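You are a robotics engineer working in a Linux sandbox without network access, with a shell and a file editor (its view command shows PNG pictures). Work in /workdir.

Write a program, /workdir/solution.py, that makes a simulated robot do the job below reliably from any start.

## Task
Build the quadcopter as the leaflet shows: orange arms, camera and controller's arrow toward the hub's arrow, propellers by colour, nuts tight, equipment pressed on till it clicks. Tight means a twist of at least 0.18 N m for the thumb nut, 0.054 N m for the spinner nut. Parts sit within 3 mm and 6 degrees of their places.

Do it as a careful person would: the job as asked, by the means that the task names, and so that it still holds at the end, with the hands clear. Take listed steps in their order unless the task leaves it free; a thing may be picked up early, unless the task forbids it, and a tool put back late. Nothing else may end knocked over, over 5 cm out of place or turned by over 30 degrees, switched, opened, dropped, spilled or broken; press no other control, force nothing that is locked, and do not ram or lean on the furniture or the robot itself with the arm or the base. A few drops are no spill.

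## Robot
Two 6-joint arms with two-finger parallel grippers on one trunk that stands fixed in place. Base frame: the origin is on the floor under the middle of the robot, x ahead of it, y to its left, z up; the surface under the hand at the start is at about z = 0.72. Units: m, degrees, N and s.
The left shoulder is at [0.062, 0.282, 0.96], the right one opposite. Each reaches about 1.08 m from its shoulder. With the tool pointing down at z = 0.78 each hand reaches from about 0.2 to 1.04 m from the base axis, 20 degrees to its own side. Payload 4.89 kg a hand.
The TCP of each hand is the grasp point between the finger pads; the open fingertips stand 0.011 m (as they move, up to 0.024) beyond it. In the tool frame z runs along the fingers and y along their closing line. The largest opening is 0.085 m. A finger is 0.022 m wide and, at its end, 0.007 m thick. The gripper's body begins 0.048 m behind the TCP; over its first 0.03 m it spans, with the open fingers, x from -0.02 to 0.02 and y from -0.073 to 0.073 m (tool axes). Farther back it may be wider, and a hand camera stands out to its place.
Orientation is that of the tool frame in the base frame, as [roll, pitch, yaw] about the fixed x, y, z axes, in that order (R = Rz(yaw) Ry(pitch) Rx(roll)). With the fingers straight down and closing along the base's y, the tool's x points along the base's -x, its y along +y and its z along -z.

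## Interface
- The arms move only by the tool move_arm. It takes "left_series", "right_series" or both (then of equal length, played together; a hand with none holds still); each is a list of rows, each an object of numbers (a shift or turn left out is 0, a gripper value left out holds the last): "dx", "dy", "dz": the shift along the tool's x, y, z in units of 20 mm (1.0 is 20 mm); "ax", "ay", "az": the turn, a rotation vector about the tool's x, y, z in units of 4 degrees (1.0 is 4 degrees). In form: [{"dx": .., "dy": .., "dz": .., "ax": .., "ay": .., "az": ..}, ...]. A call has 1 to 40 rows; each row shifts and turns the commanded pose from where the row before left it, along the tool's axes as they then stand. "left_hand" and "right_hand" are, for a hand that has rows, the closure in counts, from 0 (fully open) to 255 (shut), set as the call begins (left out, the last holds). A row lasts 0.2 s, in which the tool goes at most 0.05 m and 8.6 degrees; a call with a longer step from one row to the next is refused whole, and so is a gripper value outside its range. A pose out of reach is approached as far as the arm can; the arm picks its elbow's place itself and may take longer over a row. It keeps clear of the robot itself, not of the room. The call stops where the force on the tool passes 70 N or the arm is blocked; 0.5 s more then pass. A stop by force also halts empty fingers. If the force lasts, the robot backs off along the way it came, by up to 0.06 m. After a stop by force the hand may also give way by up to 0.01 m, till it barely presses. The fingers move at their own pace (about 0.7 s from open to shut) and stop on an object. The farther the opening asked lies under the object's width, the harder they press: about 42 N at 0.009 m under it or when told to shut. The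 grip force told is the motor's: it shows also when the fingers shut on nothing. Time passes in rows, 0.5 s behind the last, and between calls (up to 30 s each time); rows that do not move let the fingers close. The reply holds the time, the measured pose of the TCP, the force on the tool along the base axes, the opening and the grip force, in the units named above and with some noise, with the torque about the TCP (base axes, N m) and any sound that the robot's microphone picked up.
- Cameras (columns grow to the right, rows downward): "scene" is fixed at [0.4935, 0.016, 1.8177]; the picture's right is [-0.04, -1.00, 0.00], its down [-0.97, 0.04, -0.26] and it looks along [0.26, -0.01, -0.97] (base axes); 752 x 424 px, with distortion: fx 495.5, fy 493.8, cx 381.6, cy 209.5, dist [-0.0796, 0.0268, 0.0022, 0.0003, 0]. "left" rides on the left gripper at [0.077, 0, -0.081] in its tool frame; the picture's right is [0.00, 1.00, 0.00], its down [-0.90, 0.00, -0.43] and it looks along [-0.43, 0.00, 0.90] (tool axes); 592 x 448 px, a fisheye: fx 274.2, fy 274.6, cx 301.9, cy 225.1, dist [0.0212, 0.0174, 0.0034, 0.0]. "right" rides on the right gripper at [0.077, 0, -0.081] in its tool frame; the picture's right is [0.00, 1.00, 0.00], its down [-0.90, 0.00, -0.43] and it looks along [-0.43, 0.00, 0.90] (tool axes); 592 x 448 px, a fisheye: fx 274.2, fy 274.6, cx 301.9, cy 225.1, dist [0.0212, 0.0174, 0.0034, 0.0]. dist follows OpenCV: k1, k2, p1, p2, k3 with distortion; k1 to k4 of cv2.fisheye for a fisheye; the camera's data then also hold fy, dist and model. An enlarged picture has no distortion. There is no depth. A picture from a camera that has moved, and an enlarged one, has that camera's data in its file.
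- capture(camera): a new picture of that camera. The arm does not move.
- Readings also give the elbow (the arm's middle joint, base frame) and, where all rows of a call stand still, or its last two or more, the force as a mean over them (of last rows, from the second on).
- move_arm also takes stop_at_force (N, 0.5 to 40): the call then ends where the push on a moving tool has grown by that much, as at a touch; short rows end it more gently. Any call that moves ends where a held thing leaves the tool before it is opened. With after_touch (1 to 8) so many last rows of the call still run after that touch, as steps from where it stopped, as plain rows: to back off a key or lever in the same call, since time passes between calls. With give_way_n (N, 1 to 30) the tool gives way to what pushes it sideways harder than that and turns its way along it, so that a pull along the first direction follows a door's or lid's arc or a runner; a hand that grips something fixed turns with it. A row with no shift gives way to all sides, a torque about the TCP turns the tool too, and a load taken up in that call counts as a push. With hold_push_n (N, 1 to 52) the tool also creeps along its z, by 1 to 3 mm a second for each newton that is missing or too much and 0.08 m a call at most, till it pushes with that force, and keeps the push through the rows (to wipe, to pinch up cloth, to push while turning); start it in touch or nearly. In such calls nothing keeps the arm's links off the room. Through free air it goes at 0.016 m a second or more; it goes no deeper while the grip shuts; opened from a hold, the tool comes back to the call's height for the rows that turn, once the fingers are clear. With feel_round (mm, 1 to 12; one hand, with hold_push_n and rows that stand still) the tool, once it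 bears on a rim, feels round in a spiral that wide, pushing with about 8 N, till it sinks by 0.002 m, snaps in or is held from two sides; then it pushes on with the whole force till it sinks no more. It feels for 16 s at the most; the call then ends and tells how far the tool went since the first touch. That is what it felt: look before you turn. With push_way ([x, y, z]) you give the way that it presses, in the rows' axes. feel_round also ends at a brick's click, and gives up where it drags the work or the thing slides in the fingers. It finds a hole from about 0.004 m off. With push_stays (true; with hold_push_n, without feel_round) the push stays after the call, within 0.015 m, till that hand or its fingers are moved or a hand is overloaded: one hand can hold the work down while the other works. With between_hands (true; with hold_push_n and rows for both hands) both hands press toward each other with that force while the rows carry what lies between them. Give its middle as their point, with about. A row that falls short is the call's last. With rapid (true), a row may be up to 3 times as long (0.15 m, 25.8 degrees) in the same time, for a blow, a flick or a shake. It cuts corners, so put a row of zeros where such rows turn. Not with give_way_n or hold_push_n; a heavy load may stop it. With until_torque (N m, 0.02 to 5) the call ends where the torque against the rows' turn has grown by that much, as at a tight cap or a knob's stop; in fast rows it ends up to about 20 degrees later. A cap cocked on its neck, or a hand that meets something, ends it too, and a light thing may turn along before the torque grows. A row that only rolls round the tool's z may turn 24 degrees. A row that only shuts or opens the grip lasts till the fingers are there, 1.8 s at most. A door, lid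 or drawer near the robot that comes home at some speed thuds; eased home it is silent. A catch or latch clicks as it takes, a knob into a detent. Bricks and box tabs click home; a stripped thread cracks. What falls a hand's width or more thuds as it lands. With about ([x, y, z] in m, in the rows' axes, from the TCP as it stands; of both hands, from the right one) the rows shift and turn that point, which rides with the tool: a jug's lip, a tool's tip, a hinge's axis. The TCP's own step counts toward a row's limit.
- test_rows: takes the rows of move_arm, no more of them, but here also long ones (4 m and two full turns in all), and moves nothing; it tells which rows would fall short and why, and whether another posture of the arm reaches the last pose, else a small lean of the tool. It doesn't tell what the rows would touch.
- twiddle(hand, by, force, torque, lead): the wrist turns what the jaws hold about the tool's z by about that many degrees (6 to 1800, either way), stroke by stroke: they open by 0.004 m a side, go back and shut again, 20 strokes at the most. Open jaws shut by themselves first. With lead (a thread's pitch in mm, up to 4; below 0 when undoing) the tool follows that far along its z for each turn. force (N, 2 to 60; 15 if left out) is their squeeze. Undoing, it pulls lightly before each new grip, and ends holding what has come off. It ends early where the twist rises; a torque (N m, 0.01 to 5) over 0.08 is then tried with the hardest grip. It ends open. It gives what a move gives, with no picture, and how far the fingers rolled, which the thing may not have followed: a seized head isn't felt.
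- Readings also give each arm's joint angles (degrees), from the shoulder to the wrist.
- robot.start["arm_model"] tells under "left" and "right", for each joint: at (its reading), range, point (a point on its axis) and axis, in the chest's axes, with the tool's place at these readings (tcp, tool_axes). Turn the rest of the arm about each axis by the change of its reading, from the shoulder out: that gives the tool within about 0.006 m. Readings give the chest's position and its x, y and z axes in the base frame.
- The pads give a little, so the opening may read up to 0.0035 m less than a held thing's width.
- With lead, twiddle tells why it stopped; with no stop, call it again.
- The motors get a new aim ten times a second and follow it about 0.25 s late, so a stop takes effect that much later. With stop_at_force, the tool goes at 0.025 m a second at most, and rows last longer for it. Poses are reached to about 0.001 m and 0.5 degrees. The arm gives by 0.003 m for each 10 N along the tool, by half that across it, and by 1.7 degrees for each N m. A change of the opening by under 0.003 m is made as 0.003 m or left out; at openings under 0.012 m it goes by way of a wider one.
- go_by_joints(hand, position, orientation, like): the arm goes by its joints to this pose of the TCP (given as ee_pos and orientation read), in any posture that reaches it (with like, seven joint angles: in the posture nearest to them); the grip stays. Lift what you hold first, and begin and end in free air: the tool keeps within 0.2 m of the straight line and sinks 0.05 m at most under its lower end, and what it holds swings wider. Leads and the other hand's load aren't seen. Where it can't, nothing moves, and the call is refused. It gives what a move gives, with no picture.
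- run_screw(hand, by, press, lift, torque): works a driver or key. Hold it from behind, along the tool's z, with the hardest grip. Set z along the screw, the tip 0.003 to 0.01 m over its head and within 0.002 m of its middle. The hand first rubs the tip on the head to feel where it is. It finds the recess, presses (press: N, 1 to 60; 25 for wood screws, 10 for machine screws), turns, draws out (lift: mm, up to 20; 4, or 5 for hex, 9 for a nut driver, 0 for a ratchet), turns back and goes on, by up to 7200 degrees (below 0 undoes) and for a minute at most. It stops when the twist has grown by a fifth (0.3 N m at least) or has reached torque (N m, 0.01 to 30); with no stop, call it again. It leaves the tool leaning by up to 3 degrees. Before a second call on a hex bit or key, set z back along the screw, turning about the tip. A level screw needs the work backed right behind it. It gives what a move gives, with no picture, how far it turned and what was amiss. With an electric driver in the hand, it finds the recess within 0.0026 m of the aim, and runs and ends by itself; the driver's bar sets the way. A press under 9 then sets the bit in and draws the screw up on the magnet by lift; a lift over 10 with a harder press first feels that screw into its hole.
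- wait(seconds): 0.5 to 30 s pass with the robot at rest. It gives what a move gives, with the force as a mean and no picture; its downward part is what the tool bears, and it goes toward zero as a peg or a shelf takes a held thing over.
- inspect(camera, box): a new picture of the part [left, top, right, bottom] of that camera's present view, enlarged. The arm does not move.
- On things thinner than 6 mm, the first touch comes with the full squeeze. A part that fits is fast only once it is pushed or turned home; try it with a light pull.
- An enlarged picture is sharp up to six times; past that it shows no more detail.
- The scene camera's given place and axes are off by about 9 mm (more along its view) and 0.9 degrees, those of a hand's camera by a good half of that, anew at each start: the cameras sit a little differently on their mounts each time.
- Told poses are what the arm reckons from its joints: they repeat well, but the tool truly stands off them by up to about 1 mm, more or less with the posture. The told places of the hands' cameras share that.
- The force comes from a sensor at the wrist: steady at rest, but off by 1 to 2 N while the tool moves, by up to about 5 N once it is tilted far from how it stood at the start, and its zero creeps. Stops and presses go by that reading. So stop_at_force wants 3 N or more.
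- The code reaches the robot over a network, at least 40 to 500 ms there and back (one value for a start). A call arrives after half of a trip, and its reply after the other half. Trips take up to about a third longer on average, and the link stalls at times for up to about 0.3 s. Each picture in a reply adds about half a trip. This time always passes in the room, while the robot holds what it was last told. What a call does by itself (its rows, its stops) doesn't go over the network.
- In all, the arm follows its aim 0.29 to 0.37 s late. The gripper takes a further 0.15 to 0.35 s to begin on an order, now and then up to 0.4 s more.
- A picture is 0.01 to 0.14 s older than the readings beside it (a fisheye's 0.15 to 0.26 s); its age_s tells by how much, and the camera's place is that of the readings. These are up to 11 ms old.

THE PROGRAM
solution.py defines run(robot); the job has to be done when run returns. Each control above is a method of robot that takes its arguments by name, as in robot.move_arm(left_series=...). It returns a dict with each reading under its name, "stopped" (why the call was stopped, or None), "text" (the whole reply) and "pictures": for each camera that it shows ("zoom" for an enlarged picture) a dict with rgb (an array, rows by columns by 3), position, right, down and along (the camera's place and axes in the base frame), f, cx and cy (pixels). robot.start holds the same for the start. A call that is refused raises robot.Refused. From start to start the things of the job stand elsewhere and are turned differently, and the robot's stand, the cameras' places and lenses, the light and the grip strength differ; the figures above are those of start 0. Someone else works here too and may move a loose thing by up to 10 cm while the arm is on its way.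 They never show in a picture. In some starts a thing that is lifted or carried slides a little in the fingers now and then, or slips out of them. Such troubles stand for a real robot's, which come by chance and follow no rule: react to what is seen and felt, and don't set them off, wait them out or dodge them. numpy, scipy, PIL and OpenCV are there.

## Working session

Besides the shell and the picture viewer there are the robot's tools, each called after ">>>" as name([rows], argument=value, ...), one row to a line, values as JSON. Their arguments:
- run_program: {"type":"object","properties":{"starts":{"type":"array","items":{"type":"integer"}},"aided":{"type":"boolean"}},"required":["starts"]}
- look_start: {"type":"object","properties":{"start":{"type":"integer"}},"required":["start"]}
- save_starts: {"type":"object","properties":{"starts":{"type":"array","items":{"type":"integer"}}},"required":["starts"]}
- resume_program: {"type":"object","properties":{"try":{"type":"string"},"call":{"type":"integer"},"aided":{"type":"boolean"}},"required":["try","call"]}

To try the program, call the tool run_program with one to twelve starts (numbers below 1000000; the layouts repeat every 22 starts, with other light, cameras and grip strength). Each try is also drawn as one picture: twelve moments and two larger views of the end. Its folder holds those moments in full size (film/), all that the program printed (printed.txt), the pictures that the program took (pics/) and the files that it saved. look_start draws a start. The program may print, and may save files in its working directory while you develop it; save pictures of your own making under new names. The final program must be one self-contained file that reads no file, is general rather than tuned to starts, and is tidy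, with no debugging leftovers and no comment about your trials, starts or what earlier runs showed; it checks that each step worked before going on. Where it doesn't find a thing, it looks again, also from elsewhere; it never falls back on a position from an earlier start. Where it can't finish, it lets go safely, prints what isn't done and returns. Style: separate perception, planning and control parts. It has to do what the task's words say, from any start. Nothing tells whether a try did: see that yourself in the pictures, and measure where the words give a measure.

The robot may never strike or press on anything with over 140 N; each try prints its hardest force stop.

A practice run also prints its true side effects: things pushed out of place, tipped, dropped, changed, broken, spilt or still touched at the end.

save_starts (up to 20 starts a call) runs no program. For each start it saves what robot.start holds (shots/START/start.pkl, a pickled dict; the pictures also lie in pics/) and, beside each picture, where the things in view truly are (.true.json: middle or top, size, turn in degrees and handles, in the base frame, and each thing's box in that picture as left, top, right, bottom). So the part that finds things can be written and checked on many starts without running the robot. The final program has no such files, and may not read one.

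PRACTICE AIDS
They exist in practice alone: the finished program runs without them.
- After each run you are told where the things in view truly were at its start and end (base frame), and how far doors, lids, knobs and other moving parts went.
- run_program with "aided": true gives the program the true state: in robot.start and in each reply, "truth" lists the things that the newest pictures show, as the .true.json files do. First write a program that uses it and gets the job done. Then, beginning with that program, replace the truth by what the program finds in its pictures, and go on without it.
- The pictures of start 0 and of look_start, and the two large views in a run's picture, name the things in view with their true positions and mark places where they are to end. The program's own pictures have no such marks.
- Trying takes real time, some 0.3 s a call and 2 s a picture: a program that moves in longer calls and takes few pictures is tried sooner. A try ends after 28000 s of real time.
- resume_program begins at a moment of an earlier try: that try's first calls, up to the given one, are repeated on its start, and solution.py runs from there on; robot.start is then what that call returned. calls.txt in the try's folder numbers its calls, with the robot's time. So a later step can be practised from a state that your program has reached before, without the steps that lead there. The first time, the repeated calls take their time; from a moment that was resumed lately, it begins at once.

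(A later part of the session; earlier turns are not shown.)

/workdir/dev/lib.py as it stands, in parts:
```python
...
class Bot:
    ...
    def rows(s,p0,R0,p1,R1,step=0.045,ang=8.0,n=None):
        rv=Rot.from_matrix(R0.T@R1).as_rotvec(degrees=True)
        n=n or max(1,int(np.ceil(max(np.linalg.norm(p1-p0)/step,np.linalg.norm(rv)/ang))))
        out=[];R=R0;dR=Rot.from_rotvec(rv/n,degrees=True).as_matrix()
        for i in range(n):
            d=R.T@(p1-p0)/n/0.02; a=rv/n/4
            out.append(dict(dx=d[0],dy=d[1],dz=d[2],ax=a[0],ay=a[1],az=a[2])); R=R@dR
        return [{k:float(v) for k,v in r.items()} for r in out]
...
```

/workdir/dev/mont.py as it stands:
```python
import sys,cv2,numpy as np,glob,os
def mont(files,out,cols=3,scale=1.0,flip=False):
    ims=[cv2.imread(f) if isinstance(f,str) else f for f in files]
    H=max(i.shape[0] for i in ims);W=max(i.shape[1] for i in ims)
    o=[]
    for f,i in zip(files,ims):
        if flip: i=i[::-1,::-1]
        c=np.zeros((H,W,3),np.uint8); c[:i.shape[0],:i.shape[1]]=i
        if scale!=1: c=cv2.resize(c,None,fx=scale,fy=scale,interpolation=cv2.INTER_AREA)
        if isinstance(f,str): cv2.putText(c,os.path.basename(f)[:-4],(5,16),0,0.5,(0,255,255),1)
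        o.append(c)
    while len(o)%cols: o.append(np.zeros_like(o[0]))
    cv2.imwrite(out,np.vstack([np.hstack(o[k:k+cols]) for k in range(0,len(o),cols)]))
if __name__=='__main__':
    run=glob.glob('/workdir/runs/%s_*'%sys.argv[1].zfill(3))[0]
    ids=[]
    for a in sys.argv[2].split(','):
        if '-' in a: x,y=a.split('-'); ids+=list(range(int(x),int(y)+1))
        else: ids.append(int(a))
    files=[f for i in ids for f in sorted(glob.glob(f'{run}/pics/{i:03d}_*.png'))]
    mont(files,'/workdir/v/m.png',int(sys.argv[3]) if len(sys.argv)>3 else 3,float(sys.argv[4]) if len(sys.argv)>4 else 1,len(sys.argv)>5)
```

View /workdir/v/m.png

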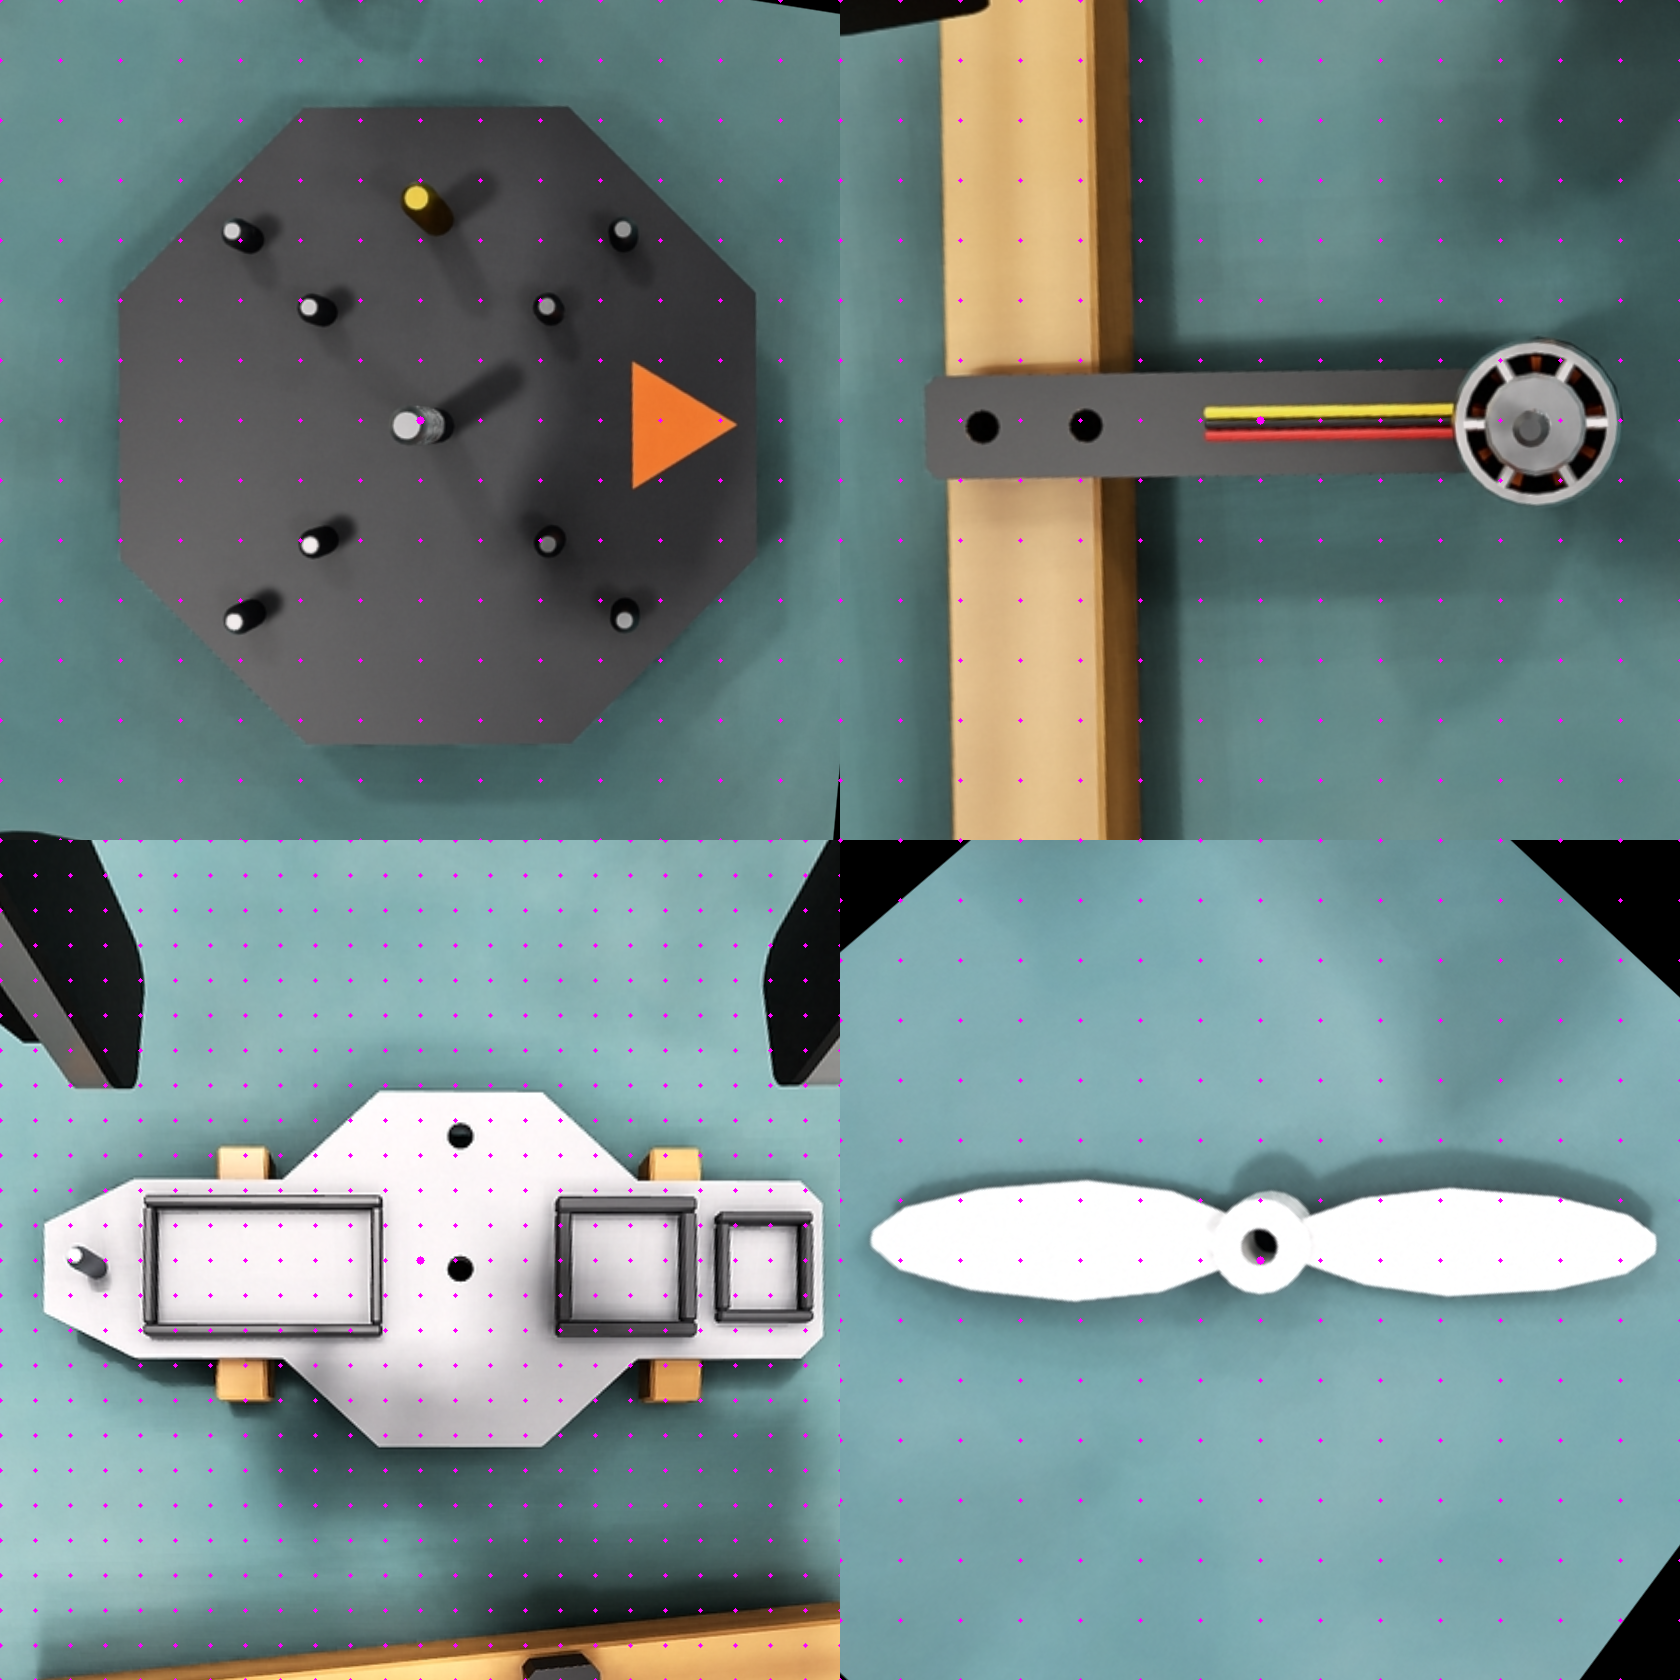

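```bash
cd /workdir; python3 - <<'E'
import pickle,sys
sys.path.insert(0,'dev')
from lib import *
for s in (7,6):
  D=pickle.load(open(f'runs/007_start{s}/log.pkl','rb'))
  for h in ('left','right'):
    A=np.array([np.r_[l['pose'][1].T@(l['pic']['position']-l['pose'][0])*1000,l['pose'][1].T@l['pic']['along']*1000,l['pose'][1].T@l['pic']['right']*1000] for l in D['log'] if l['hand']==h])
    print(s,h,A.mean(0).round(2),A.std(0).round(2))
    if s==7 and h=='left': print(A[:12,:3].round(1).tolist())
E
```

```text
7 left [ 7.7340e+01 -8.1000e-01 -8.1640e+01 -4.3009e+02  1.0400e+00  9.0279e+02
 -3.2000e-01  1.0000e+03 -1.3200e+00] [0.88 0.71 0.28 1.2  1.03 0.58 0.79 0.03 1.07]
[[77.7, -1.3, -81.7], [77.7, -1.3, -81.6], [77.5, -1.2, -81.6], [77.9, -1.3, -81.6], [75.6, 0.3, -81.4], [75.4, -1.1, -81.2], [76.8, -1.4, -81.6], [77.7, -1.2, -81.8], [77.8, -1.2, -81.1], [78.3, -0.4, -81.8], [78.0, 0.7, -81.7], [76.1, -0.7, -81.6]]
7 right [ 7.7180e+01  6.0000e-02 -8.1110e+01 -4.3038e+02  1.0000e+00  9.0264e+02
 -5.5000e-01  1.0000e+03 -1.3500e+00] [0.17 0.37 0.18 1.46 1.03 0.71 0.79 0.02 1.05]
6 left [ 7.7420e+01  4.9000e-01 -8.1610e+01 -4.2991e+02 -3.6000e-01  9.0288e+02
 -4.4000e-01  1.0000e+03  2.0000e-01] [0.58 0.68 0.28 0.62 0.7  0.3  0.44 0.03 0.72]
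6 right [ 7.6900e+01  1.4000e-01 -8.1180e+01 -4.2995e+02 -4.8000e-01  9.0284e+02
 -5.3000e-01  1.0000e+03  2.7000e-01] [0.27 0.21 0.17 0.51 0.68 0.25 0.52 0.03 0.68]
```

```bash
cd /workdir; mkdir -p src; cat > src/a_geometry.py <<'E'
"""Builds the small quadcopter of the leaflet with two arms.

The file has four parts: the parts' shapes, perception (pictures to poses), planning (grasps,
free places, arm postures) and control (motions and the building steps).  Lengths are in metres
and angles in degrees; only the shapes are written in millimetres.  A pose is a 4 x 4 matrix.
"""
import itertools

import cv2
import numpy as np
from scipy import ndimage
from scipy.spatial import ConvexHull
from scipy.spatial.transform import Rotation

MM = 0.001
X, Y, Z = np.eye(3)


# ======================================================================================
# Geometry
# ======================================================================================

def pose(rotation=np.eye(3), place=(0.0, 0.0, 0.0)):
    T = np.eye(4)
    T[:3, :3], T[:3, 3] = rotation, place
    return T


def shift(*by):
    return pose(place=by[0] if len(by) == 1 else by)


def turn(axis, degrees=1.0):
    return pose(cv2.Rodrigues(np.radians(degrees) * np.asarray(axis, float))[0])


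def inverse(T):
    return pose(T[:3, :3].T, -T[:3, :3].T @ T[:3, 3])


def carry(T, points):
    return np.asarray(points) @ T[:3, :3].T + T[:3, 3]


def unit(v):
    return v / np.maximum(np.linalg.norm(v, axis=-1, keepdims=True), 1e-12)


def length(v):
    return float(np.linalg.norm(v))


def rotation_vector(T):
    return Rotation.from_matrix(T[:3, :3]).as_rotvec(degrees=True)


def angle_between(a, b):
    return float(np.degrees(np.arccos(np.clip(unit(a) @ unit(b), -1, 1))))


def bearing(v):
    return float(np.degrees(np.arctan2(v[1], v[0])))


def wrap(degrees, period=360.0):
    return (degrees + period / 2) % period - period / 2


def about(point, T):
    """The motion T, with its turn taken about a point."""
    return shift(point) @ T @ shift(-np.asarray(point))


def nudge(step):
    """A small motion from a shift and a rotation vector in radians."""
    return pose(cv2.Rodrigues(np.asarray(step[3:6], float))[0], step[:3])


def swing(a, b):
    """The least turn that takes direction a to direction b."""
    axis = np.cross(a, b)
    if length(axis) < 1e-9:
        axis = np.cross(a, X if abs(unit(a)[0]) < 0.9 else Y)
    return turn(unit(axis), angle_between(a, b))


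def between(A, B, share):
    T = A @ turn(rotation_vector(inverse(A) @ B), share)
    T[:3, 3] = A[:3, 3] + share * (B[:3, 3] - A[:3, 3])
    return T


# ======================================================================================
# Shapes: every part is a union of convex, coloured solids
# ======================================================================================

COLOURS = dict(table=(112, 165, 165), dark=(70, 70, 76), black=(25, 25, 28), steel=(175, 178, 182),
               grey=(200, 200, 205), white=(245, 245, 245), orange=(250, 130, 50),
               yellow=(240, 215, 45), brass=(190, 165, 40), red=(215, 45, 45),
               blue=(35, 95, 205), purple=(120, 60, 185), green=(60, 160, 80), wood=(230, 185, 115))
COLOUR = {name: i for i, name in enumerate(COLOURS)}


class Solid:
    def __init__(self, points, colour):
        self.points, self.colour = np.asarray(points, float), colour
        hull = ConvexHull(self.points)
        self.planes = hull.equations[np.unique(hull.equations.round(6), axis=0, return_index=True)[1]]
        self.middle = (self.points.min(0) + self.points.max(0)) / 2
        self.radius = np.linalg.norm(self.points - self.middle, axis=1).max()
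        facet, corner = np.nonzero(hull.neighbors > np.arange(len(hull.neighbors))[:, None])
        ends = np.stack([hull.simplices[facet, (corner + k) % 3] for k in (1, 2)], 1)
        sides = hull.equations[np.stack([facet, hull.neighbors[facet, corner]], 1), :3]
        bent = (sides[:, 0] * sides[:, 1]).sum(1) < 0.99999
        self.ends, self.sides = ends[bent], sides[bent]

    def moved(self, T):
        return Solid(carry(T, self.points), self.colour)


def prism(outline, low, high, colour):
    return Solid([(x * MM, y * MM, z * MM) for z in (low, high) for x, y in outline], colour)


def mirrored(half):
    return list(half) + [(x, -y) for x, y in half if y]


def block(x0, x1, y0, y1, low, high, colour):
    return prism([(x0, y0), (x1, y0), (x1, y1), (x0, y1)], low, high, colour)


def stack(levels, colour, x=0.0):
    """A solid through rectangles (half length, half width, height)."""
    return Solid([((x + i * a) * MM, j * b * MM, z * MM) for a, b, z in levels
                  for i in (-1, 1) for j in (-1, 1)], colour)


def lathe(profile, colour, x=0.0, y=0.0, facets=None):
    """A solid of revolution through (radius, height) pairs."""
    facets = facets or (16 if profile[0][0] < 4.5 else 28)
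    a = np.arange(facets) * 2 * np.pi / facets
    grow = 1 + 3.3 / facets ** 2
    return Solid(np.vstack([np.stack([x + grow * r * np.cos(a), y + grow * r * np.sin(a), z + 0 * a], 1)
                            for r, z in profile]) * MM, colour)


def hole(radius, top, x=0.0, y=0.0):
    return lathe([(radius, top - 0.2), (radius, top + 0.03)], 'black', x, y)


class Shape:
    def __init__(self, solids):
        self.solids = solids
        self.points = np.vstack([s.points for s in solids])
        first = np.cumsum([0] + [len(s.points) for s in solids])
        self.ends = np.vstack([s.ends + k for s, k in zip(solids, first)])
        self.sides = np.vstack([s.sides for s in solids])
        self.sharp = (self.sides[:, 0] * self.sides[:, 1]).sum(1) < 0.8
        self.middles = np.array([s.middle for s in solids])
        self.radii = np.array([s.radius for s in solids])
        self.middle = (self.points.min(0) + self.points.max(0)) / 2
        self.radius = np.linalg.norm(self.points - self.middle, axis=1).max()

    def cast(self, origin, rays):
        """Distance, colour and normal of the first surface that each unit ray meets."""
        far, colour, normal = np.full(len(rays), np.inf), np.zeros(len(rays), int), np.zeros((len(rays), 3))
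        to = self.middles - origin
        near = (to * to).sum(1) - (rays @ to.T) ** 2 < self.radii ** 2
        for k in np.nonzero(near.any(0))[0]:
            solid, which = self.solids[k], np.nonzero(near[:, k])[0]
            slope = rays[which] @ solid.planes[:, :3].T
            t = -(solid.planes[:, :3] @ origin + solid.planes[:, 3]) / np.where(slope == 0, 1e-12, slope)
            entry = np.where(slope < 0, t, -np.inf)
            face, t_in = entry.argmax(1), entry.max(1)
            hit = (t_in < np.where(slope >= 0, t, np.inf).min(1)) & (t_in > 0) & (t_in < far[which])
            which = which[hit]
            far[which], colour[which], normal[which] = t_in[hit], COLOUR[solid.colour], solid.planes[face[hit], :3]
        return far, colour, normal


def cast(bodies, origin, rays):
    """Casts rays at placed shapes; also tells which of them each ray meets (-1: none)."""
    n = len(rays)
    far, colour, normal, owner = np.full(n, np.inf), np.zeros(n, int), np.zeros((n, 3)), np.full(n, -1)
    for k, (shape, T) in enumerate(bodies):
        local, ways = carry(inverse(T), origin), rays @ T[:3, :3]
        to = shape.middle - local
        which = np.nonzero(to @ to - (ways @ to) ** 2 < shape.radius ** 2)[0]
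        if len(which):
            t, c, m = shape.cast(local, ways[which])
            hit = t < far[which]
            which = which[hit]
            far[which], colour[which], normal[which], owner[which] = t[hit], c[hit], m[hit] @ T[:3, :3].T, k
    return far, colour, normal, owner
E
cat > src/c_view.py <<'E'


# ======================================================================================
# Perception: pictures, edges and pose fitting
# ======================================================================================

def to_lab(rgb):
    """Lightness and colour, weighted so that shadows count for less than a change of colour."""
    return cv2.cvtColor(np.asarray(rgb, np.float32) / 255, cv2.COLOR_RGB2Lab) * np.float32([1, 1.6, 1.6])


LAB = to_lab([list(COLOURS.values())])[0]


def sample(image, pixels):
    flat = np.float32(pixels).reshape(-1, 2)
    padded = np.zeros((-(-len(flat) // 1024) * 1024, 2), np.float32)
    padded[:len(flat)] = flat
    found = cv2.remap(image, padded.reshape(-1, 1024, 2), None, cv2.INTER_LINEAR, borderMode=cv2.BORDER_REPLICATE)
    return found.reshape((-1,) + image.shape[2:])[:len(flat)].reshape(pixels.shape[:-1] + image.shape[2:])


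class View:
    """A picture with its lens and its camera's pose (axes: right, down, along)."""

    def __init__(self, picture, camera, blockers=()):
        self.rgb = np.asarray(picture['rgb'])
        self.camera, self.blockers = camera, list(blockers)
        self.f = np.array([picture['f'], picture.get('fy', picture['f'])])
        self.centre = np.array([picture['cx'], picture['cy']])
        self.fisheye = np.asarray(picture['dist']) if picture.get('model') == 'fisheye' else None
        self.size = np.array(self.rgb.shape[1::-1])
        self.lab = cv2.GaussianBlur(to_lab(self.rgb), (0, 0), 0.7)

    @property
    def origin(self):
        return self.camera[:3, 3]

    def bend(self, angle):
        return angle * np.polyval(np.r_[self.fisheye[::-1], 1.0], angle ** 2)

    def project(self, points):
        P = carry(inverse(self.camera), points)
        if self.fisheye is None:
            return P[..., :2] / np.maximum(P[..., 2:], 1e-4) * self.f + self.centre
        r = np.maximum(np.linalg.norm(P[..., :2], axis=-1, keepdims=True), 1e-9)
        return P[..., :2] / r * self.bend(np.arctan2(r, P[..., 2:])) * self.f + self.centre

    def rays(self, pixels):
        m = (np.asarray(pixels, float) - self.centre) / self.f
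        if self.fisheye is None:
            local = unit(np.concatenate([m, np.ones_like(m[..., :1])], -1))
        else:
            angles = np.linspace(0, 1.6, 400)
            a = np.interp(np.linalg.norm(m, axis=-1, keepdims=True), self.bend(angles), angles)
            local = np.concatenate([unit(m) * np.sin(a), np.cos(a)], -1)
        return local @ self.camera[:3, :3].T

    def on_level(self, pixels, z):
        rays = self.rays(pixels)
        return self.origin + rays * (z - self.origin[2]) / np.minimum(rays[..., 2:], -1e-3)

    def inside(self, pixels, margin=3):
        ok = ((pixels >= margin) & (pixels <= self.size - 1 - margin)).all(-1)
        if self.fisheye is not None:
            ok &= np.linalg.norm((pixels - self.centre) / self.f, axis=-1) < 1.08
        return ok

    def pixel_size(self, point):
        """The length that one pixel covers at a point."""
        way = np.asarray(point) - self.origin
        across = unit(np.cross(way, self.camera[:3, 0])) * MM
        return MM / length(self.project(point + across) - self.project(point))


class Outline:
    """Points on the edges of a placed shape that a view shows, and the picture's edges near them."""

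    def __init__(self, view, shape, T, others=(), spacing=4.0):
        self.view = view
        eye = carry(inverse(T), view.origin)
        a, b = shape.points[shape.ends[:, 0]], shape.points[shape.ends[:, 1]]
        facing = (shape.sides * (eye - a)[:, None]).sum(2) > 0
        edges = np.nonzero((facing[:, 0] != facing[:, 1]) | (facing[:, 0] & shape.sharp))[0]
        spans = np.linalg.norm(view.project(carry(T, a[edges])) - view.project(carry(T, b[edges])), axis=1)
        run = np.r_[0, np.cumsum(np.minimum(spans, 900))]
        marks = np.arange(spacing / 2, run[-1], spacing)
        k = np.searchsorted(run, marks) - 1
        edge, share = edges[k], ((marks - run[k]) / (run[k + 1] - run[k]))[:, None]
        local = a[edge] * (1 - share) + b[edge] * share
        shown = view.inside(view.project(carry(T, local)), 5)
        edge, share, local = edge[shown], share[shown], local[shown]

        points = carry(T, local)
        sight = points - view.origin
        depth = np.linalg.norm(sight, axis=1)
        along = unit(b[edge] - a[edge]) @ T[:3, :3].T
        pixel = view.pixel_size(carry(T, shape.middle))
        aside = unit(np.cross(along, sight)) * pixel * 1.2
        bodies = [(shape, T)] + list(others) + view.blockers
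        far, colour, normal, owner = (np.stack(np.split(m, 2)) for m in cast(
            bodies, view.origin, unit(np.vstack([sight - aside, sight + aside]))))
        far = np.minimum(far, 9.0)
        own = ((owner == 0) & (abs(far - depth) < 7 * pixel + 0.3 * MM)).any(0)
        free = far.min(0) > depth - 7 * pixel - 0.3 * MM
        painted = colour[0] != colour[1]
        folded = ((normal[0] * normal[1]).sum(1) < 0.8) | (abs(far[0] - far[1]) > 12 * pixel + MM)
        keep = own & free & (painted | folded)

        self.edge, self.share, self.local = edge[keep], share[keep], local[keep]
        self.pixels = view.project(points[keep])
        tangent = unit(view.project(points[keep] + along[keep] * 1e-4) - self.pixels)
        self.normal = tangent[:, ::-1] * [1, -1]
        self.normal *= np.sign(((view.project(points[keep] + aside[keep]) - self.pixels) * self.normal).sum(1))[:, None]
        self.colours, self.owners = colour[:, keep], owner[:, keep]
        self.weight = np.where(painted[keep], 1.0, 0.4)
        self.found = self.strength = None

    def __len__(self):
        return len(self.local)

    def response(self, reach, step=1.0):
        """How much the picture looks like each edge, at offsets across it."""
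        offsets = np.arange(-reach - 2 * step, reach + 2.5 * step, step)
        line = self.pixels[:, None] + self.normal[:, None] * offsets[None, :, None]
        tangent = (self.normal[:, ::-1] * [1, -1])[:, None]
        profile = sum(sample(self.view.lab, line + k * tangent) for k in (-1.2, 0, 1.2)) / 3
        slope = (profile[:, 2:] - profile[:, :-2]) / (2 * step)
        size = np.linalg.norm(slope, axis=2)
        change = LAB[self.colours[1]] - LAB[self.colours[0]]
        sure = np.clip(np.linalg.norm(change, axis=1) / 40, 0, 1) * (self.colours != COLOUR['steel']).all(0)
        agree = (slope * unit(change)[:, None]).sum(2) / (size + 1e-6)
        return offsets[1:-1], size * (1 - 0.45 * sure[:, None] * (1 - agree)) * self.view.inside(line[:, 1:-1], 1)

    def search(self, reach):
        """Keeps the three best edges of the picture across each point."""
        offsets, r = self.response(max(reach, 2), 0.5 if reach <= 4 else 1.0)
        left, mid, right = r[:, :-2], r[:, 1:-1], r[:, 2:]
        peaks = np.where((mid > left) & (mid >= right) & (mid > 1.2), mid, 0)
        best = np.argsort(-peaks, axis=1)[:, :3]
        l, m, r = (np.take_along_axis(v, best, 1) for v in (left, mid, right))
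        fine = np.clip(0.5 * (l - r) / np.minimum(l - 2 * m + r, -1e-6), -0.5, 0.5)
        self.found = offsets[1:-1][best] + fine * (offsets[1] - offsets[0])
        peak = np.take_along_axis(peaks, best, 1)
        self.strength = peak / (peak + 4) * np.sqrt(peak / (peak[:, :1] + 1e-6))

    def across(self, T, camera=None):
        """How far each point lies across its edge from where it was sampled."""
        points = carry(T if camera is None else self.view.camera @ inverse(camera) @ T, self.local)
        return ((self.view.project(points) - self.pixels) * self.normal).sum(1)

    def match(self, at, spread):
        """The miss of each point to its likeliest picture edge, and a weight for it."""
        miss = at[:, None] - self.found
        weight = self.strength / (1 + (miss / spread) ** 2) ** 2
        best = weight.argmax(1)[:, None]
        return np.take_along_axis(miss, best, 1)[:, 0], np.take_along_axis(weight, best, 1)[:, 0] * self.weight


def settle(outlines, place, slack, spread, start, rounds=5):
    """Robust least squares for the unknowns x; place(x, k) gives outline k's pose and camera.

    slack is each unknown's spread about zero.  Gives x and its covariance.
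    """
    x, n = np.array(start, float), len(slack)
    slopes = [np.stack([(o.across(*place(x + 1e-5 * e, k)) - o.across(*place(x, k))) / 1e-5 for e in np.eye(n)], 1)
              for k, o in enumerate(outlines)]
    for r in range(rounds):
        H, g = np.diag(1 / np.square(slack)), x / np.square(slack)
        for k, (o, J) in enumerate(zip(outlines, slopes)):
            miss, weight = o.match(o.across(*place(x, k)), spread * (1.6 - 0.9 * r / (rounds - 1)))
            weight = weight / (4 * max(spread, 1.0) ** 2)
            H, g = H + J.T @ (J * weight[:, None]), g + J.T @ (weight * miss)
        x = x - np.linalg.solve(H, g)
    return x, np.linalg.inv(H)
E
cat > dev/core.py <<'E'
import glob,os,pickle,sys,json,time
for _f in sorted(glob.glob('/workdir/src/*.py')):
    exec(compile(open(_f).read(),_f,'exec'))
sys.path.insert(0,'/workdir/dev')
from mont import mont
np.set_printoptions(suppress=True,precision=3,linewidth=200)
def told(pic):
    R=np.stack([pic['right'],pic['down'],pic['along']],1); u,_,v=np.linalg.svd(R)
    return pose(u@v,pic['position'])
def draw(view,shape,T,others=(),im=None,col=(0,0,255),sp=3):
    im=view.rgb[:,:,::-1].copy() if im is None else im
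    o=Outline(view,shape,T,others,sp)
    for u in o.pixels: 
        x,y=np.round(u).astype(int); im[y,x]=col
    return im
E
cat > dev/models.py <<'E'
from core import *
def hub(d):
    top=d['top']; S=[prism([(i*a,j*b) for a,b in ((d['a'],d['b']),(d['b'],d['a'])) for i in(-1,1) for j in (-1,1)],top-d['th'],top,'dark')]
    for r in (d['r1'],d['r2']):
        for i in (-1,1):
            for j in (-1,1):
                S.append(lathe([(d['pr'],top),(d['pr'],top+d['ph']-d['pc']),(d['pt'],top+d['ph'])],'black',i*r*.70711,j*r*.70711))
                S.append(lathe([(d['pt'],top+d['ph']-.2),(d['pt'],top+d['ph']+.03)],'steel',i*r*.70711,j*r*.70711))
    S.append(lathe([(d['kr'],top),(d['kr'],top+d['kh']-d['kc']),(d['kt'],top+d['kh'])],'brass',0,d['ky']))
    S.append(lathe([(d['sr'],top),(d['sr'],top+d['s0'])],'black'))
    S.append(lathe([(d['sr'],top+d['s0']),(d['sr'],top+d['sh']-1.5),(d['st'],top+d['sh'])],'steel'))
    S.append(prism(mirrored([(d['ax0'],d['ay']),(d['ax1'],0)]),top-.1,top+.2,'orange'))
    return Shape(S)
HUB=dict(top=20,th=4,a=52,b=21.5,r1=27,r2=44,pr=2.5,ph=9,pc=2,pt=1.3,kr=3,kh=19,kc=2,kt=1.8,ky=35,sr=3,s0=13,sh=27,st=2,ax0=32,ax1=49,ay=10)
E
cat > dev/fitdims.py <<'E'
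from models import *
CAMT=pose(np.array([[0,1,0],[-0.9028,0,-0.4301],[-0.4301,0,0.9028]]).T,(0.077,0,-0.0813))
def shiftsearch(view,shape,T,R=40):
    o=Outline(view,shape,T,spacing=5)
    gx=cv2.Sobel(cv2.GaussianBlur(view.lab,(0,0),1.5),-1,1,0)/8; gy=cv2.Sobel(cv2.GaussianBlur(view.lab,(0,0),1.5),-1,0,1)/8
    g=np.arange(-R,R+1,2); S=np.stack(np.meshgrid(g,g),-1).reshape(-1,2)
    px=np.clip(np.round(o.pixels[None]+S[:,None]).astype(int),0,591)
    r=np.linalg.norm(gx[px[...,1],px[...,0]]*o.normal[None,:,0,None]+gy[px[...,1],px[...,0]]*o.normal[None,:,1,None],axis=2)
    s=(r/(r+4)*o.weight).sum(1); b=S[s.argmax()]
    c=carry(T,shape.middle); u=view.project(c)
    return shift(view.origin+view.rays(u+b)*length(c-view.origin)-c)@T
def fit1(view,shape,T,slack=(3e-3,)*3+(0.02,)*3):
    c=carry(T,shape.middle); x=np.zeros(6); pl=lambda x,k=0:(about(c,nudge(x))@T,None)
    for reach in (10,6,3):
        o=Outline(view,shape,pl(x)[0]); o.search(reach); x,_=settle([o],pl,np.array(slack),reach/2.5,x)
    return pl(x)[0]
def load(s):
    D=pickle.load(open(f'/workdir/runs/007_start{s}/log.pkl','rb'))
    return D['log'],lambda n,k=0:[t for t in D['truth'] if n in t['name']][k]
def joint(model,d,groups,free,rounds=(10,6,4,3,3),per=(0.6e-3,)*3+(0.001,)*3,verbose=True):
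    """groups: list of dict(views,T,slack); each view gets own small camera error"""
    d=dict(d); keys=[k for k in d if k in free] if free is not None else list(d)
    d0=dict(d)
    for reach in rounds:
        shape=model(d); dP=[(model({**d,k:d[k]+0.01}).points-shape.points)/0.01 for k in keys]
        n=len(keys)+sum(6+6*len(g['views']) for g in groups); rows=[]; at=len(keys); prior=np.zeros(n); x0=np.zeros(n)
        prior[:at]=1/1.5**2; x0[:at]=[d[k]-d0[k] for k in keys]
        for g in groups:
            ga=at; at+=6; prior[ga:ga+6]=1/np.square(g['slack']); x0[ga:ga+6]=g.setdefault('x',np.zeros(6)); T=g['T']; c=T[:3,3]
            for v in g['views']:
                if not hasattr(v,'x'): v.x=np.zeros(6)
                o=Outline(v,shape,T); o.search(reach); J=np.zeros((len(o),n)); loc=o.local.copy(); a0=o.across(T)
                for i in range(len(keys)):
                    e=shape.ends[o.edge]; o.local=loc+0.01*(dP[i][e[:,0]]*(1-o.share)+dP[i][e[:,1]]*o.share); J[:,i]=(o.across(T)-a0)/0.01
                o.local=loc
                for i,e in enumerate(np.eye(6)):
                    J[:,ga+i]=(o.across(about(c,nudge(e*1e-5))@T)-a0)/1e-5
                    J[:,at+i]=(o.across(T,v.camera@nudge(e*1e-5))-a0)/1e-5
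                prior[at:at+6]=1/np.square(per); x0[at:at+6]=v.x; rows.append((o,J,v,at)); at+=6
        x=np.zeros(n)
        for r in range(6):
            H=np.diag(prior); gr=prior*(x+x0); ms=[]
            for o,J,v,_ in rows:
                m,w=o.match(J@x,reach/2.5*(1.6-0.18*r)); w=w/4; H=H+J.T@(J*w[:,None]); gr=gr+J.T@(w*m); ms.append(abs(m[w>0.03]))
            x-=np.linalg.solve(H,gr)
        for i,k in enumerate(keys): d[k]+=x[i]
        at=len(keys)
        for g in groups:
            g['T']=about(g['T'][:3,3],nudge(x[at:at+6]))@g['T']; g['x']=g['x']+x[at:at+6]; at+=6
            for v in g['views']: v.camera=v.camera@nudge(x[at:at+6]); v.x=v.x+x[at:at+6]; at+=6
    sd=np.sqrt(np.diag(np.linalg.inv(H)))
    if verbose: print('med miss px',np.median(np.concatenate(ms)).round(2),', '.join(f"{k}={d[k]:.2f}"+('?' if sd[i]>0.3 else '') for i,k in enumerate(keys)))
    return d
def handeye(pairs,prior=True):
    """pairs: (told camera, T_obj_in_cam); solve correction and object pose"""
    from scipy.optimize import least_squares
    T0=pairs[0][0]@pairs[0][1]
    def res(x):
        T=T0@nudge(x[6:]); r=[]
        for C,M in pairs:
            E=inverse(T)@C@nudge(x[:6])@M; r+=list(E[:3,3]*1000)+list(rotation_vector(E)*3)
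        return np.array(r)
    s=least_squares(res,np.zeros(12),x_scale=1e-3); return s.x[:6],T0@nudge(s.x[6:]),res(s.x).reshape(-1,6)
if __name__=='__main__':
    d=HUB; groups=[]; meta=[]
    for s in (7,6,2):
        log,T=load(s); t=T('hub'); T0=shift(*t['centre'][:2],0.72)@turn(Z,t['yaw']-90)
        for l in log:
            if l['tag']!='hub': continue
            v=View(l['pic'],told(l['pic'])); T1=fit1(v,hub(d),shiftsearch(v,hub(d),T0))
            groups.append(dict(views=[v],T=T1,slack=(5e-3,)*3+(0.03,)*3)); meta.append((s,l,T0))
    d=joint(hub,d,groups,[k for k in d if k not in('top','a')],rounds=(12,8,6,4,3,3),per=(1e-6,)*6)
    mont([draw(g['views'][0],hub(d),g['T']) for g in groups[:6]],'/workdir/v/m.png',3)
    for s in (7,6,2):
        for h in ('left','right'):
            G=[(g,m) for g,m in zip(groups,meta) if m[0]==s and m[1]['hand']==h]
            for mode in ('cam','tcp'):
                pairs=[(told(m[1]['pic']) if mode=='cam' else pose(m[1]['pose'][1],m[1]['pose'][0])@CAMT,inverse(g['views'][0].camera)@g['T']) for g,m in G]
                x,T,r=handeye(pairs); print(s,h,mode,x[:3]*1000,np.degrees(x[3:]),'obj',(T[:3,3]-G[0][1][2][:3,3])*1000,'rms',r.std(0))
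E
cd dev; time python3 fitdims.py
```

```text
med miss px 0.11 th=3.70, b=21.53, r1=26.25, r2=43.12, pr=2.30, ph=8.65, pc=1.95, pt=1.23, kr=2.75, kh=17.87, kc=2.49?, kt=1.74, ky=33.75, sr=2.73, s0=10.55, sh=26.28, st=1.88, ax0=31.79, ax1=48.96, ay=10.47
7 left cam [-2.606  1.212  4.855] [-0.156  0.298  0.481] obj [-1.146 -1.119 -0.193] rms [0.113 0.174 0.226 0.052 0.055 0.026]
7 left tcp [-2.84   1.231  4.947] [-0.164  0.346  0.39 ] obj [-0.297 -0.313 -0.484] rms [0.097 0.035 0.138 0.074 0.105 0.115]
7 right cam [-7.654  2.89   5.429] [ 0.068  1.773 -3.445] obj [-1.964  0.203  1.081] rms [1.52  1.522 4.638 1.869 4.808 2.851]
7 right tcp [-7.519  2.892  5.459] [ 0.04   1.729 -3.4  ] obj [-1.627 -0.313  1.332] rms [1.442 1.585 4.745 1.851 4.811 2.851]
6 left cam [ 4.305  2.308 12.166] [-0.897  0.015  0.514] obj [-0.11   2.228  4.187] rms [1.654 1.579 7.152 3.403 1.993 1.992]
6 left tcp [ 4.272  2.611 11.783] [-0.907  0.032  0.533] obj [0.846 1.542 4.482] rms [1.739 1.534 7.139 3.386 1.997 2.032]
6 right cam [ 2.421  2.494 17.69 ] [-0.032 -0.124 -0.904] obj [-0.152  0.455 -2.789] rms [0.328 0.304 4.211 0.869 3.413 0.198]
6 right tcp [ 2.487  2.732 17.661] [-0.04  -0.179 -0.801] obj [-0.081  0.192 -2.491] rms [0.323 0.304 4.132 0.914 3.416 0.229]
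2 left cam [ 1.098  3.345 12.404] [ 0.326  0.833 -0.308] obj [-0.126  1.115 -1.473] rms [0.615 0.202 3.99  1.818 2.56  0.73 ]
2 left tcp [ 1.291  3.315 12.468] [ 0.329  0.79  -0.268] obj [ 0.076  0.127 -1.784] rms [0.593 0.178 3.967 1.796 2.516 0.752]
2 right cam [ 5.349 -4.298 15.592] [-0.521  0.332 -1.79 ] obj [ 0.172  1.09  -4.86 ] rms [2.006 1.399 6.199 3.089 3.613 0.78 ]
2 right tcp [ 5.435 -4.215 15.623] [-0.511  0.34  -1.814] obj [ 0.076  0.949 -4.833] rms [1.921 1.33  6.316 3.101 3.592 0.721]
real	0m19.357s
user	0m26.400s
sys	0m0.977s
```

View /workdir/v/m.png

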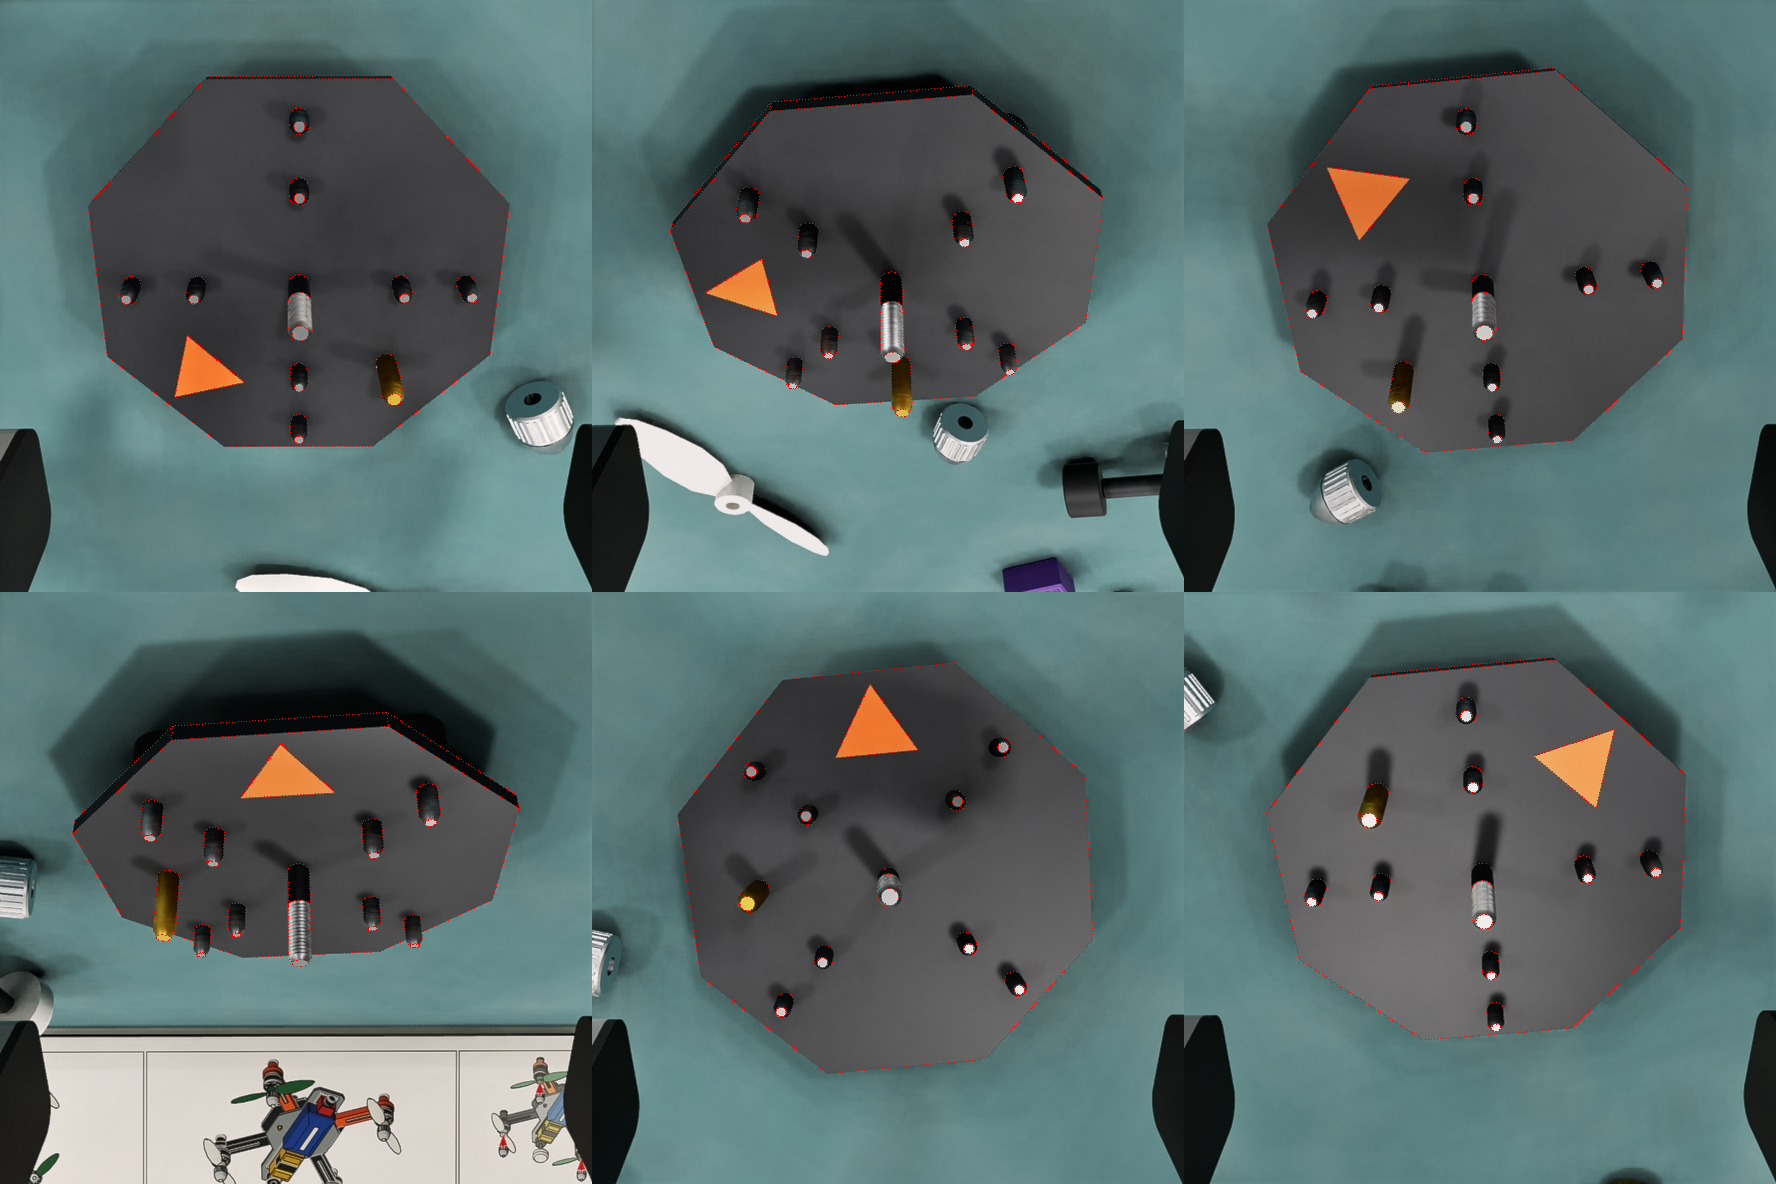

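```bash
cd /workdir/dev; sed -i 's/^HUB=.*/HUB=dict(top=19,th=4,a=55.43,b=22.96,r1=28,r2=46,pr=2.45,ph=9.2,pc=2,pt=1.3,kr=2.93,kh=19,kc=2.5,kt=1.8,ky=36,sr=2.9,s0=11.2,sh=28,st=2,ax0=33.9,ax1=52.2,ay=11.1)/' models.py; time python3 fitdims.py
```

```text
med miss px 0.1 th=3.93, b=22.95, r1=27.98, r2=45.97, pr=2.46, ph=9.21, pc=2.09, pt=1.31, kr=2.92, kh=19.03, kc=2.66, kt=1.85, ky=35.97, sr=2.90, s0=11.18, sh=28.00, st=2.01, ax0=33.87, ax1=52.18, ay=11.19
7 left cam [-2.806  1.215 -7.994] [-0.167  0.303  0.474] obj [-1.182 -1.128  0.547] rms [0.137 0.178 0.233 0.056 0.066 0.028]
7 left tcp [-3.049  1.234 -7.901] [-0.175  0.351  0.383] obj [-0.332 -0.321  0.256] rms [0.09  0.039 0.12  0.072 0.11  0.117]
7 right cam [-5.944 -4.115 14.294] [-0.997  1.22  -0.846] obj [-0.292 -0.438 -2.218] rms [0.969 0.589 5.284 1.799 5.731 1.75 ]
7 right tcp [-5.846 -4.105 14.332] [-1.026  1.187 -0.819] obj [ 0.046 -0.964 -1.967] rms [0.955 0.691 5.282 1.794 5.717 1.775]
6 left cam [ 5.253 -0.471  9.489] [-0.708 -0.224  0.064] obj [-1.364  1.049  2.275] rms [0.263 0.396 0.176 1.371 0.362 0.656]
6 left tcp [ 5.217 -0.17   9.106] [-0.719 -0.206  0.083] obj [-0.408  0.363  2.57 ] rms [0.323 0.336 0.181 1.325 0.368 0.666]
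6 right cam [2.16  3.751 6.95 ] [ 0.408 -0.059 -0.501] obj [-0.13   0.421 -0.63 ] rms [0.09  0.081 0.155 0.06  0.033 0.027]
6 right tcp [2.238 3.989 6.92 ] [ 0.401 -0.115 -0.397] obj [-0.06   0.157 -0.331] rms [0.081 0.085 0.144 0.082 0.058 0.089]
2 left cam [2.829 4.087 1.028] [0.548 0.315 0.052] obj [0.182 1.068 0.014] rms [0.115 0.129 0.109 0.043 0.07  0.02 ]
2 left tcp [3.033 4.061 1.091] [0.551 0.271 0.094] obj [ 0.382  0.078 -0.294] rms [0.093 0.112 0.117 0.065 0.141 0.092]
2 right cam [ 6.046 -2.595  9.324] [ 0.054  0.043 -0.139] obj [0.35  0.396 0.263] rms [0.109 0.101 0.126 0.04  0.057 0.031]
2 right tcp [ 6.128 -2.502  9.351] [ 0.066  0.052 -0.165] obj [0.252 0.254 0.295] rms [0.086 0.113 0.097 0.076 0.059 0.087]
real	0m20.874s
user	0m28.957s
sys	0m0.922s
```

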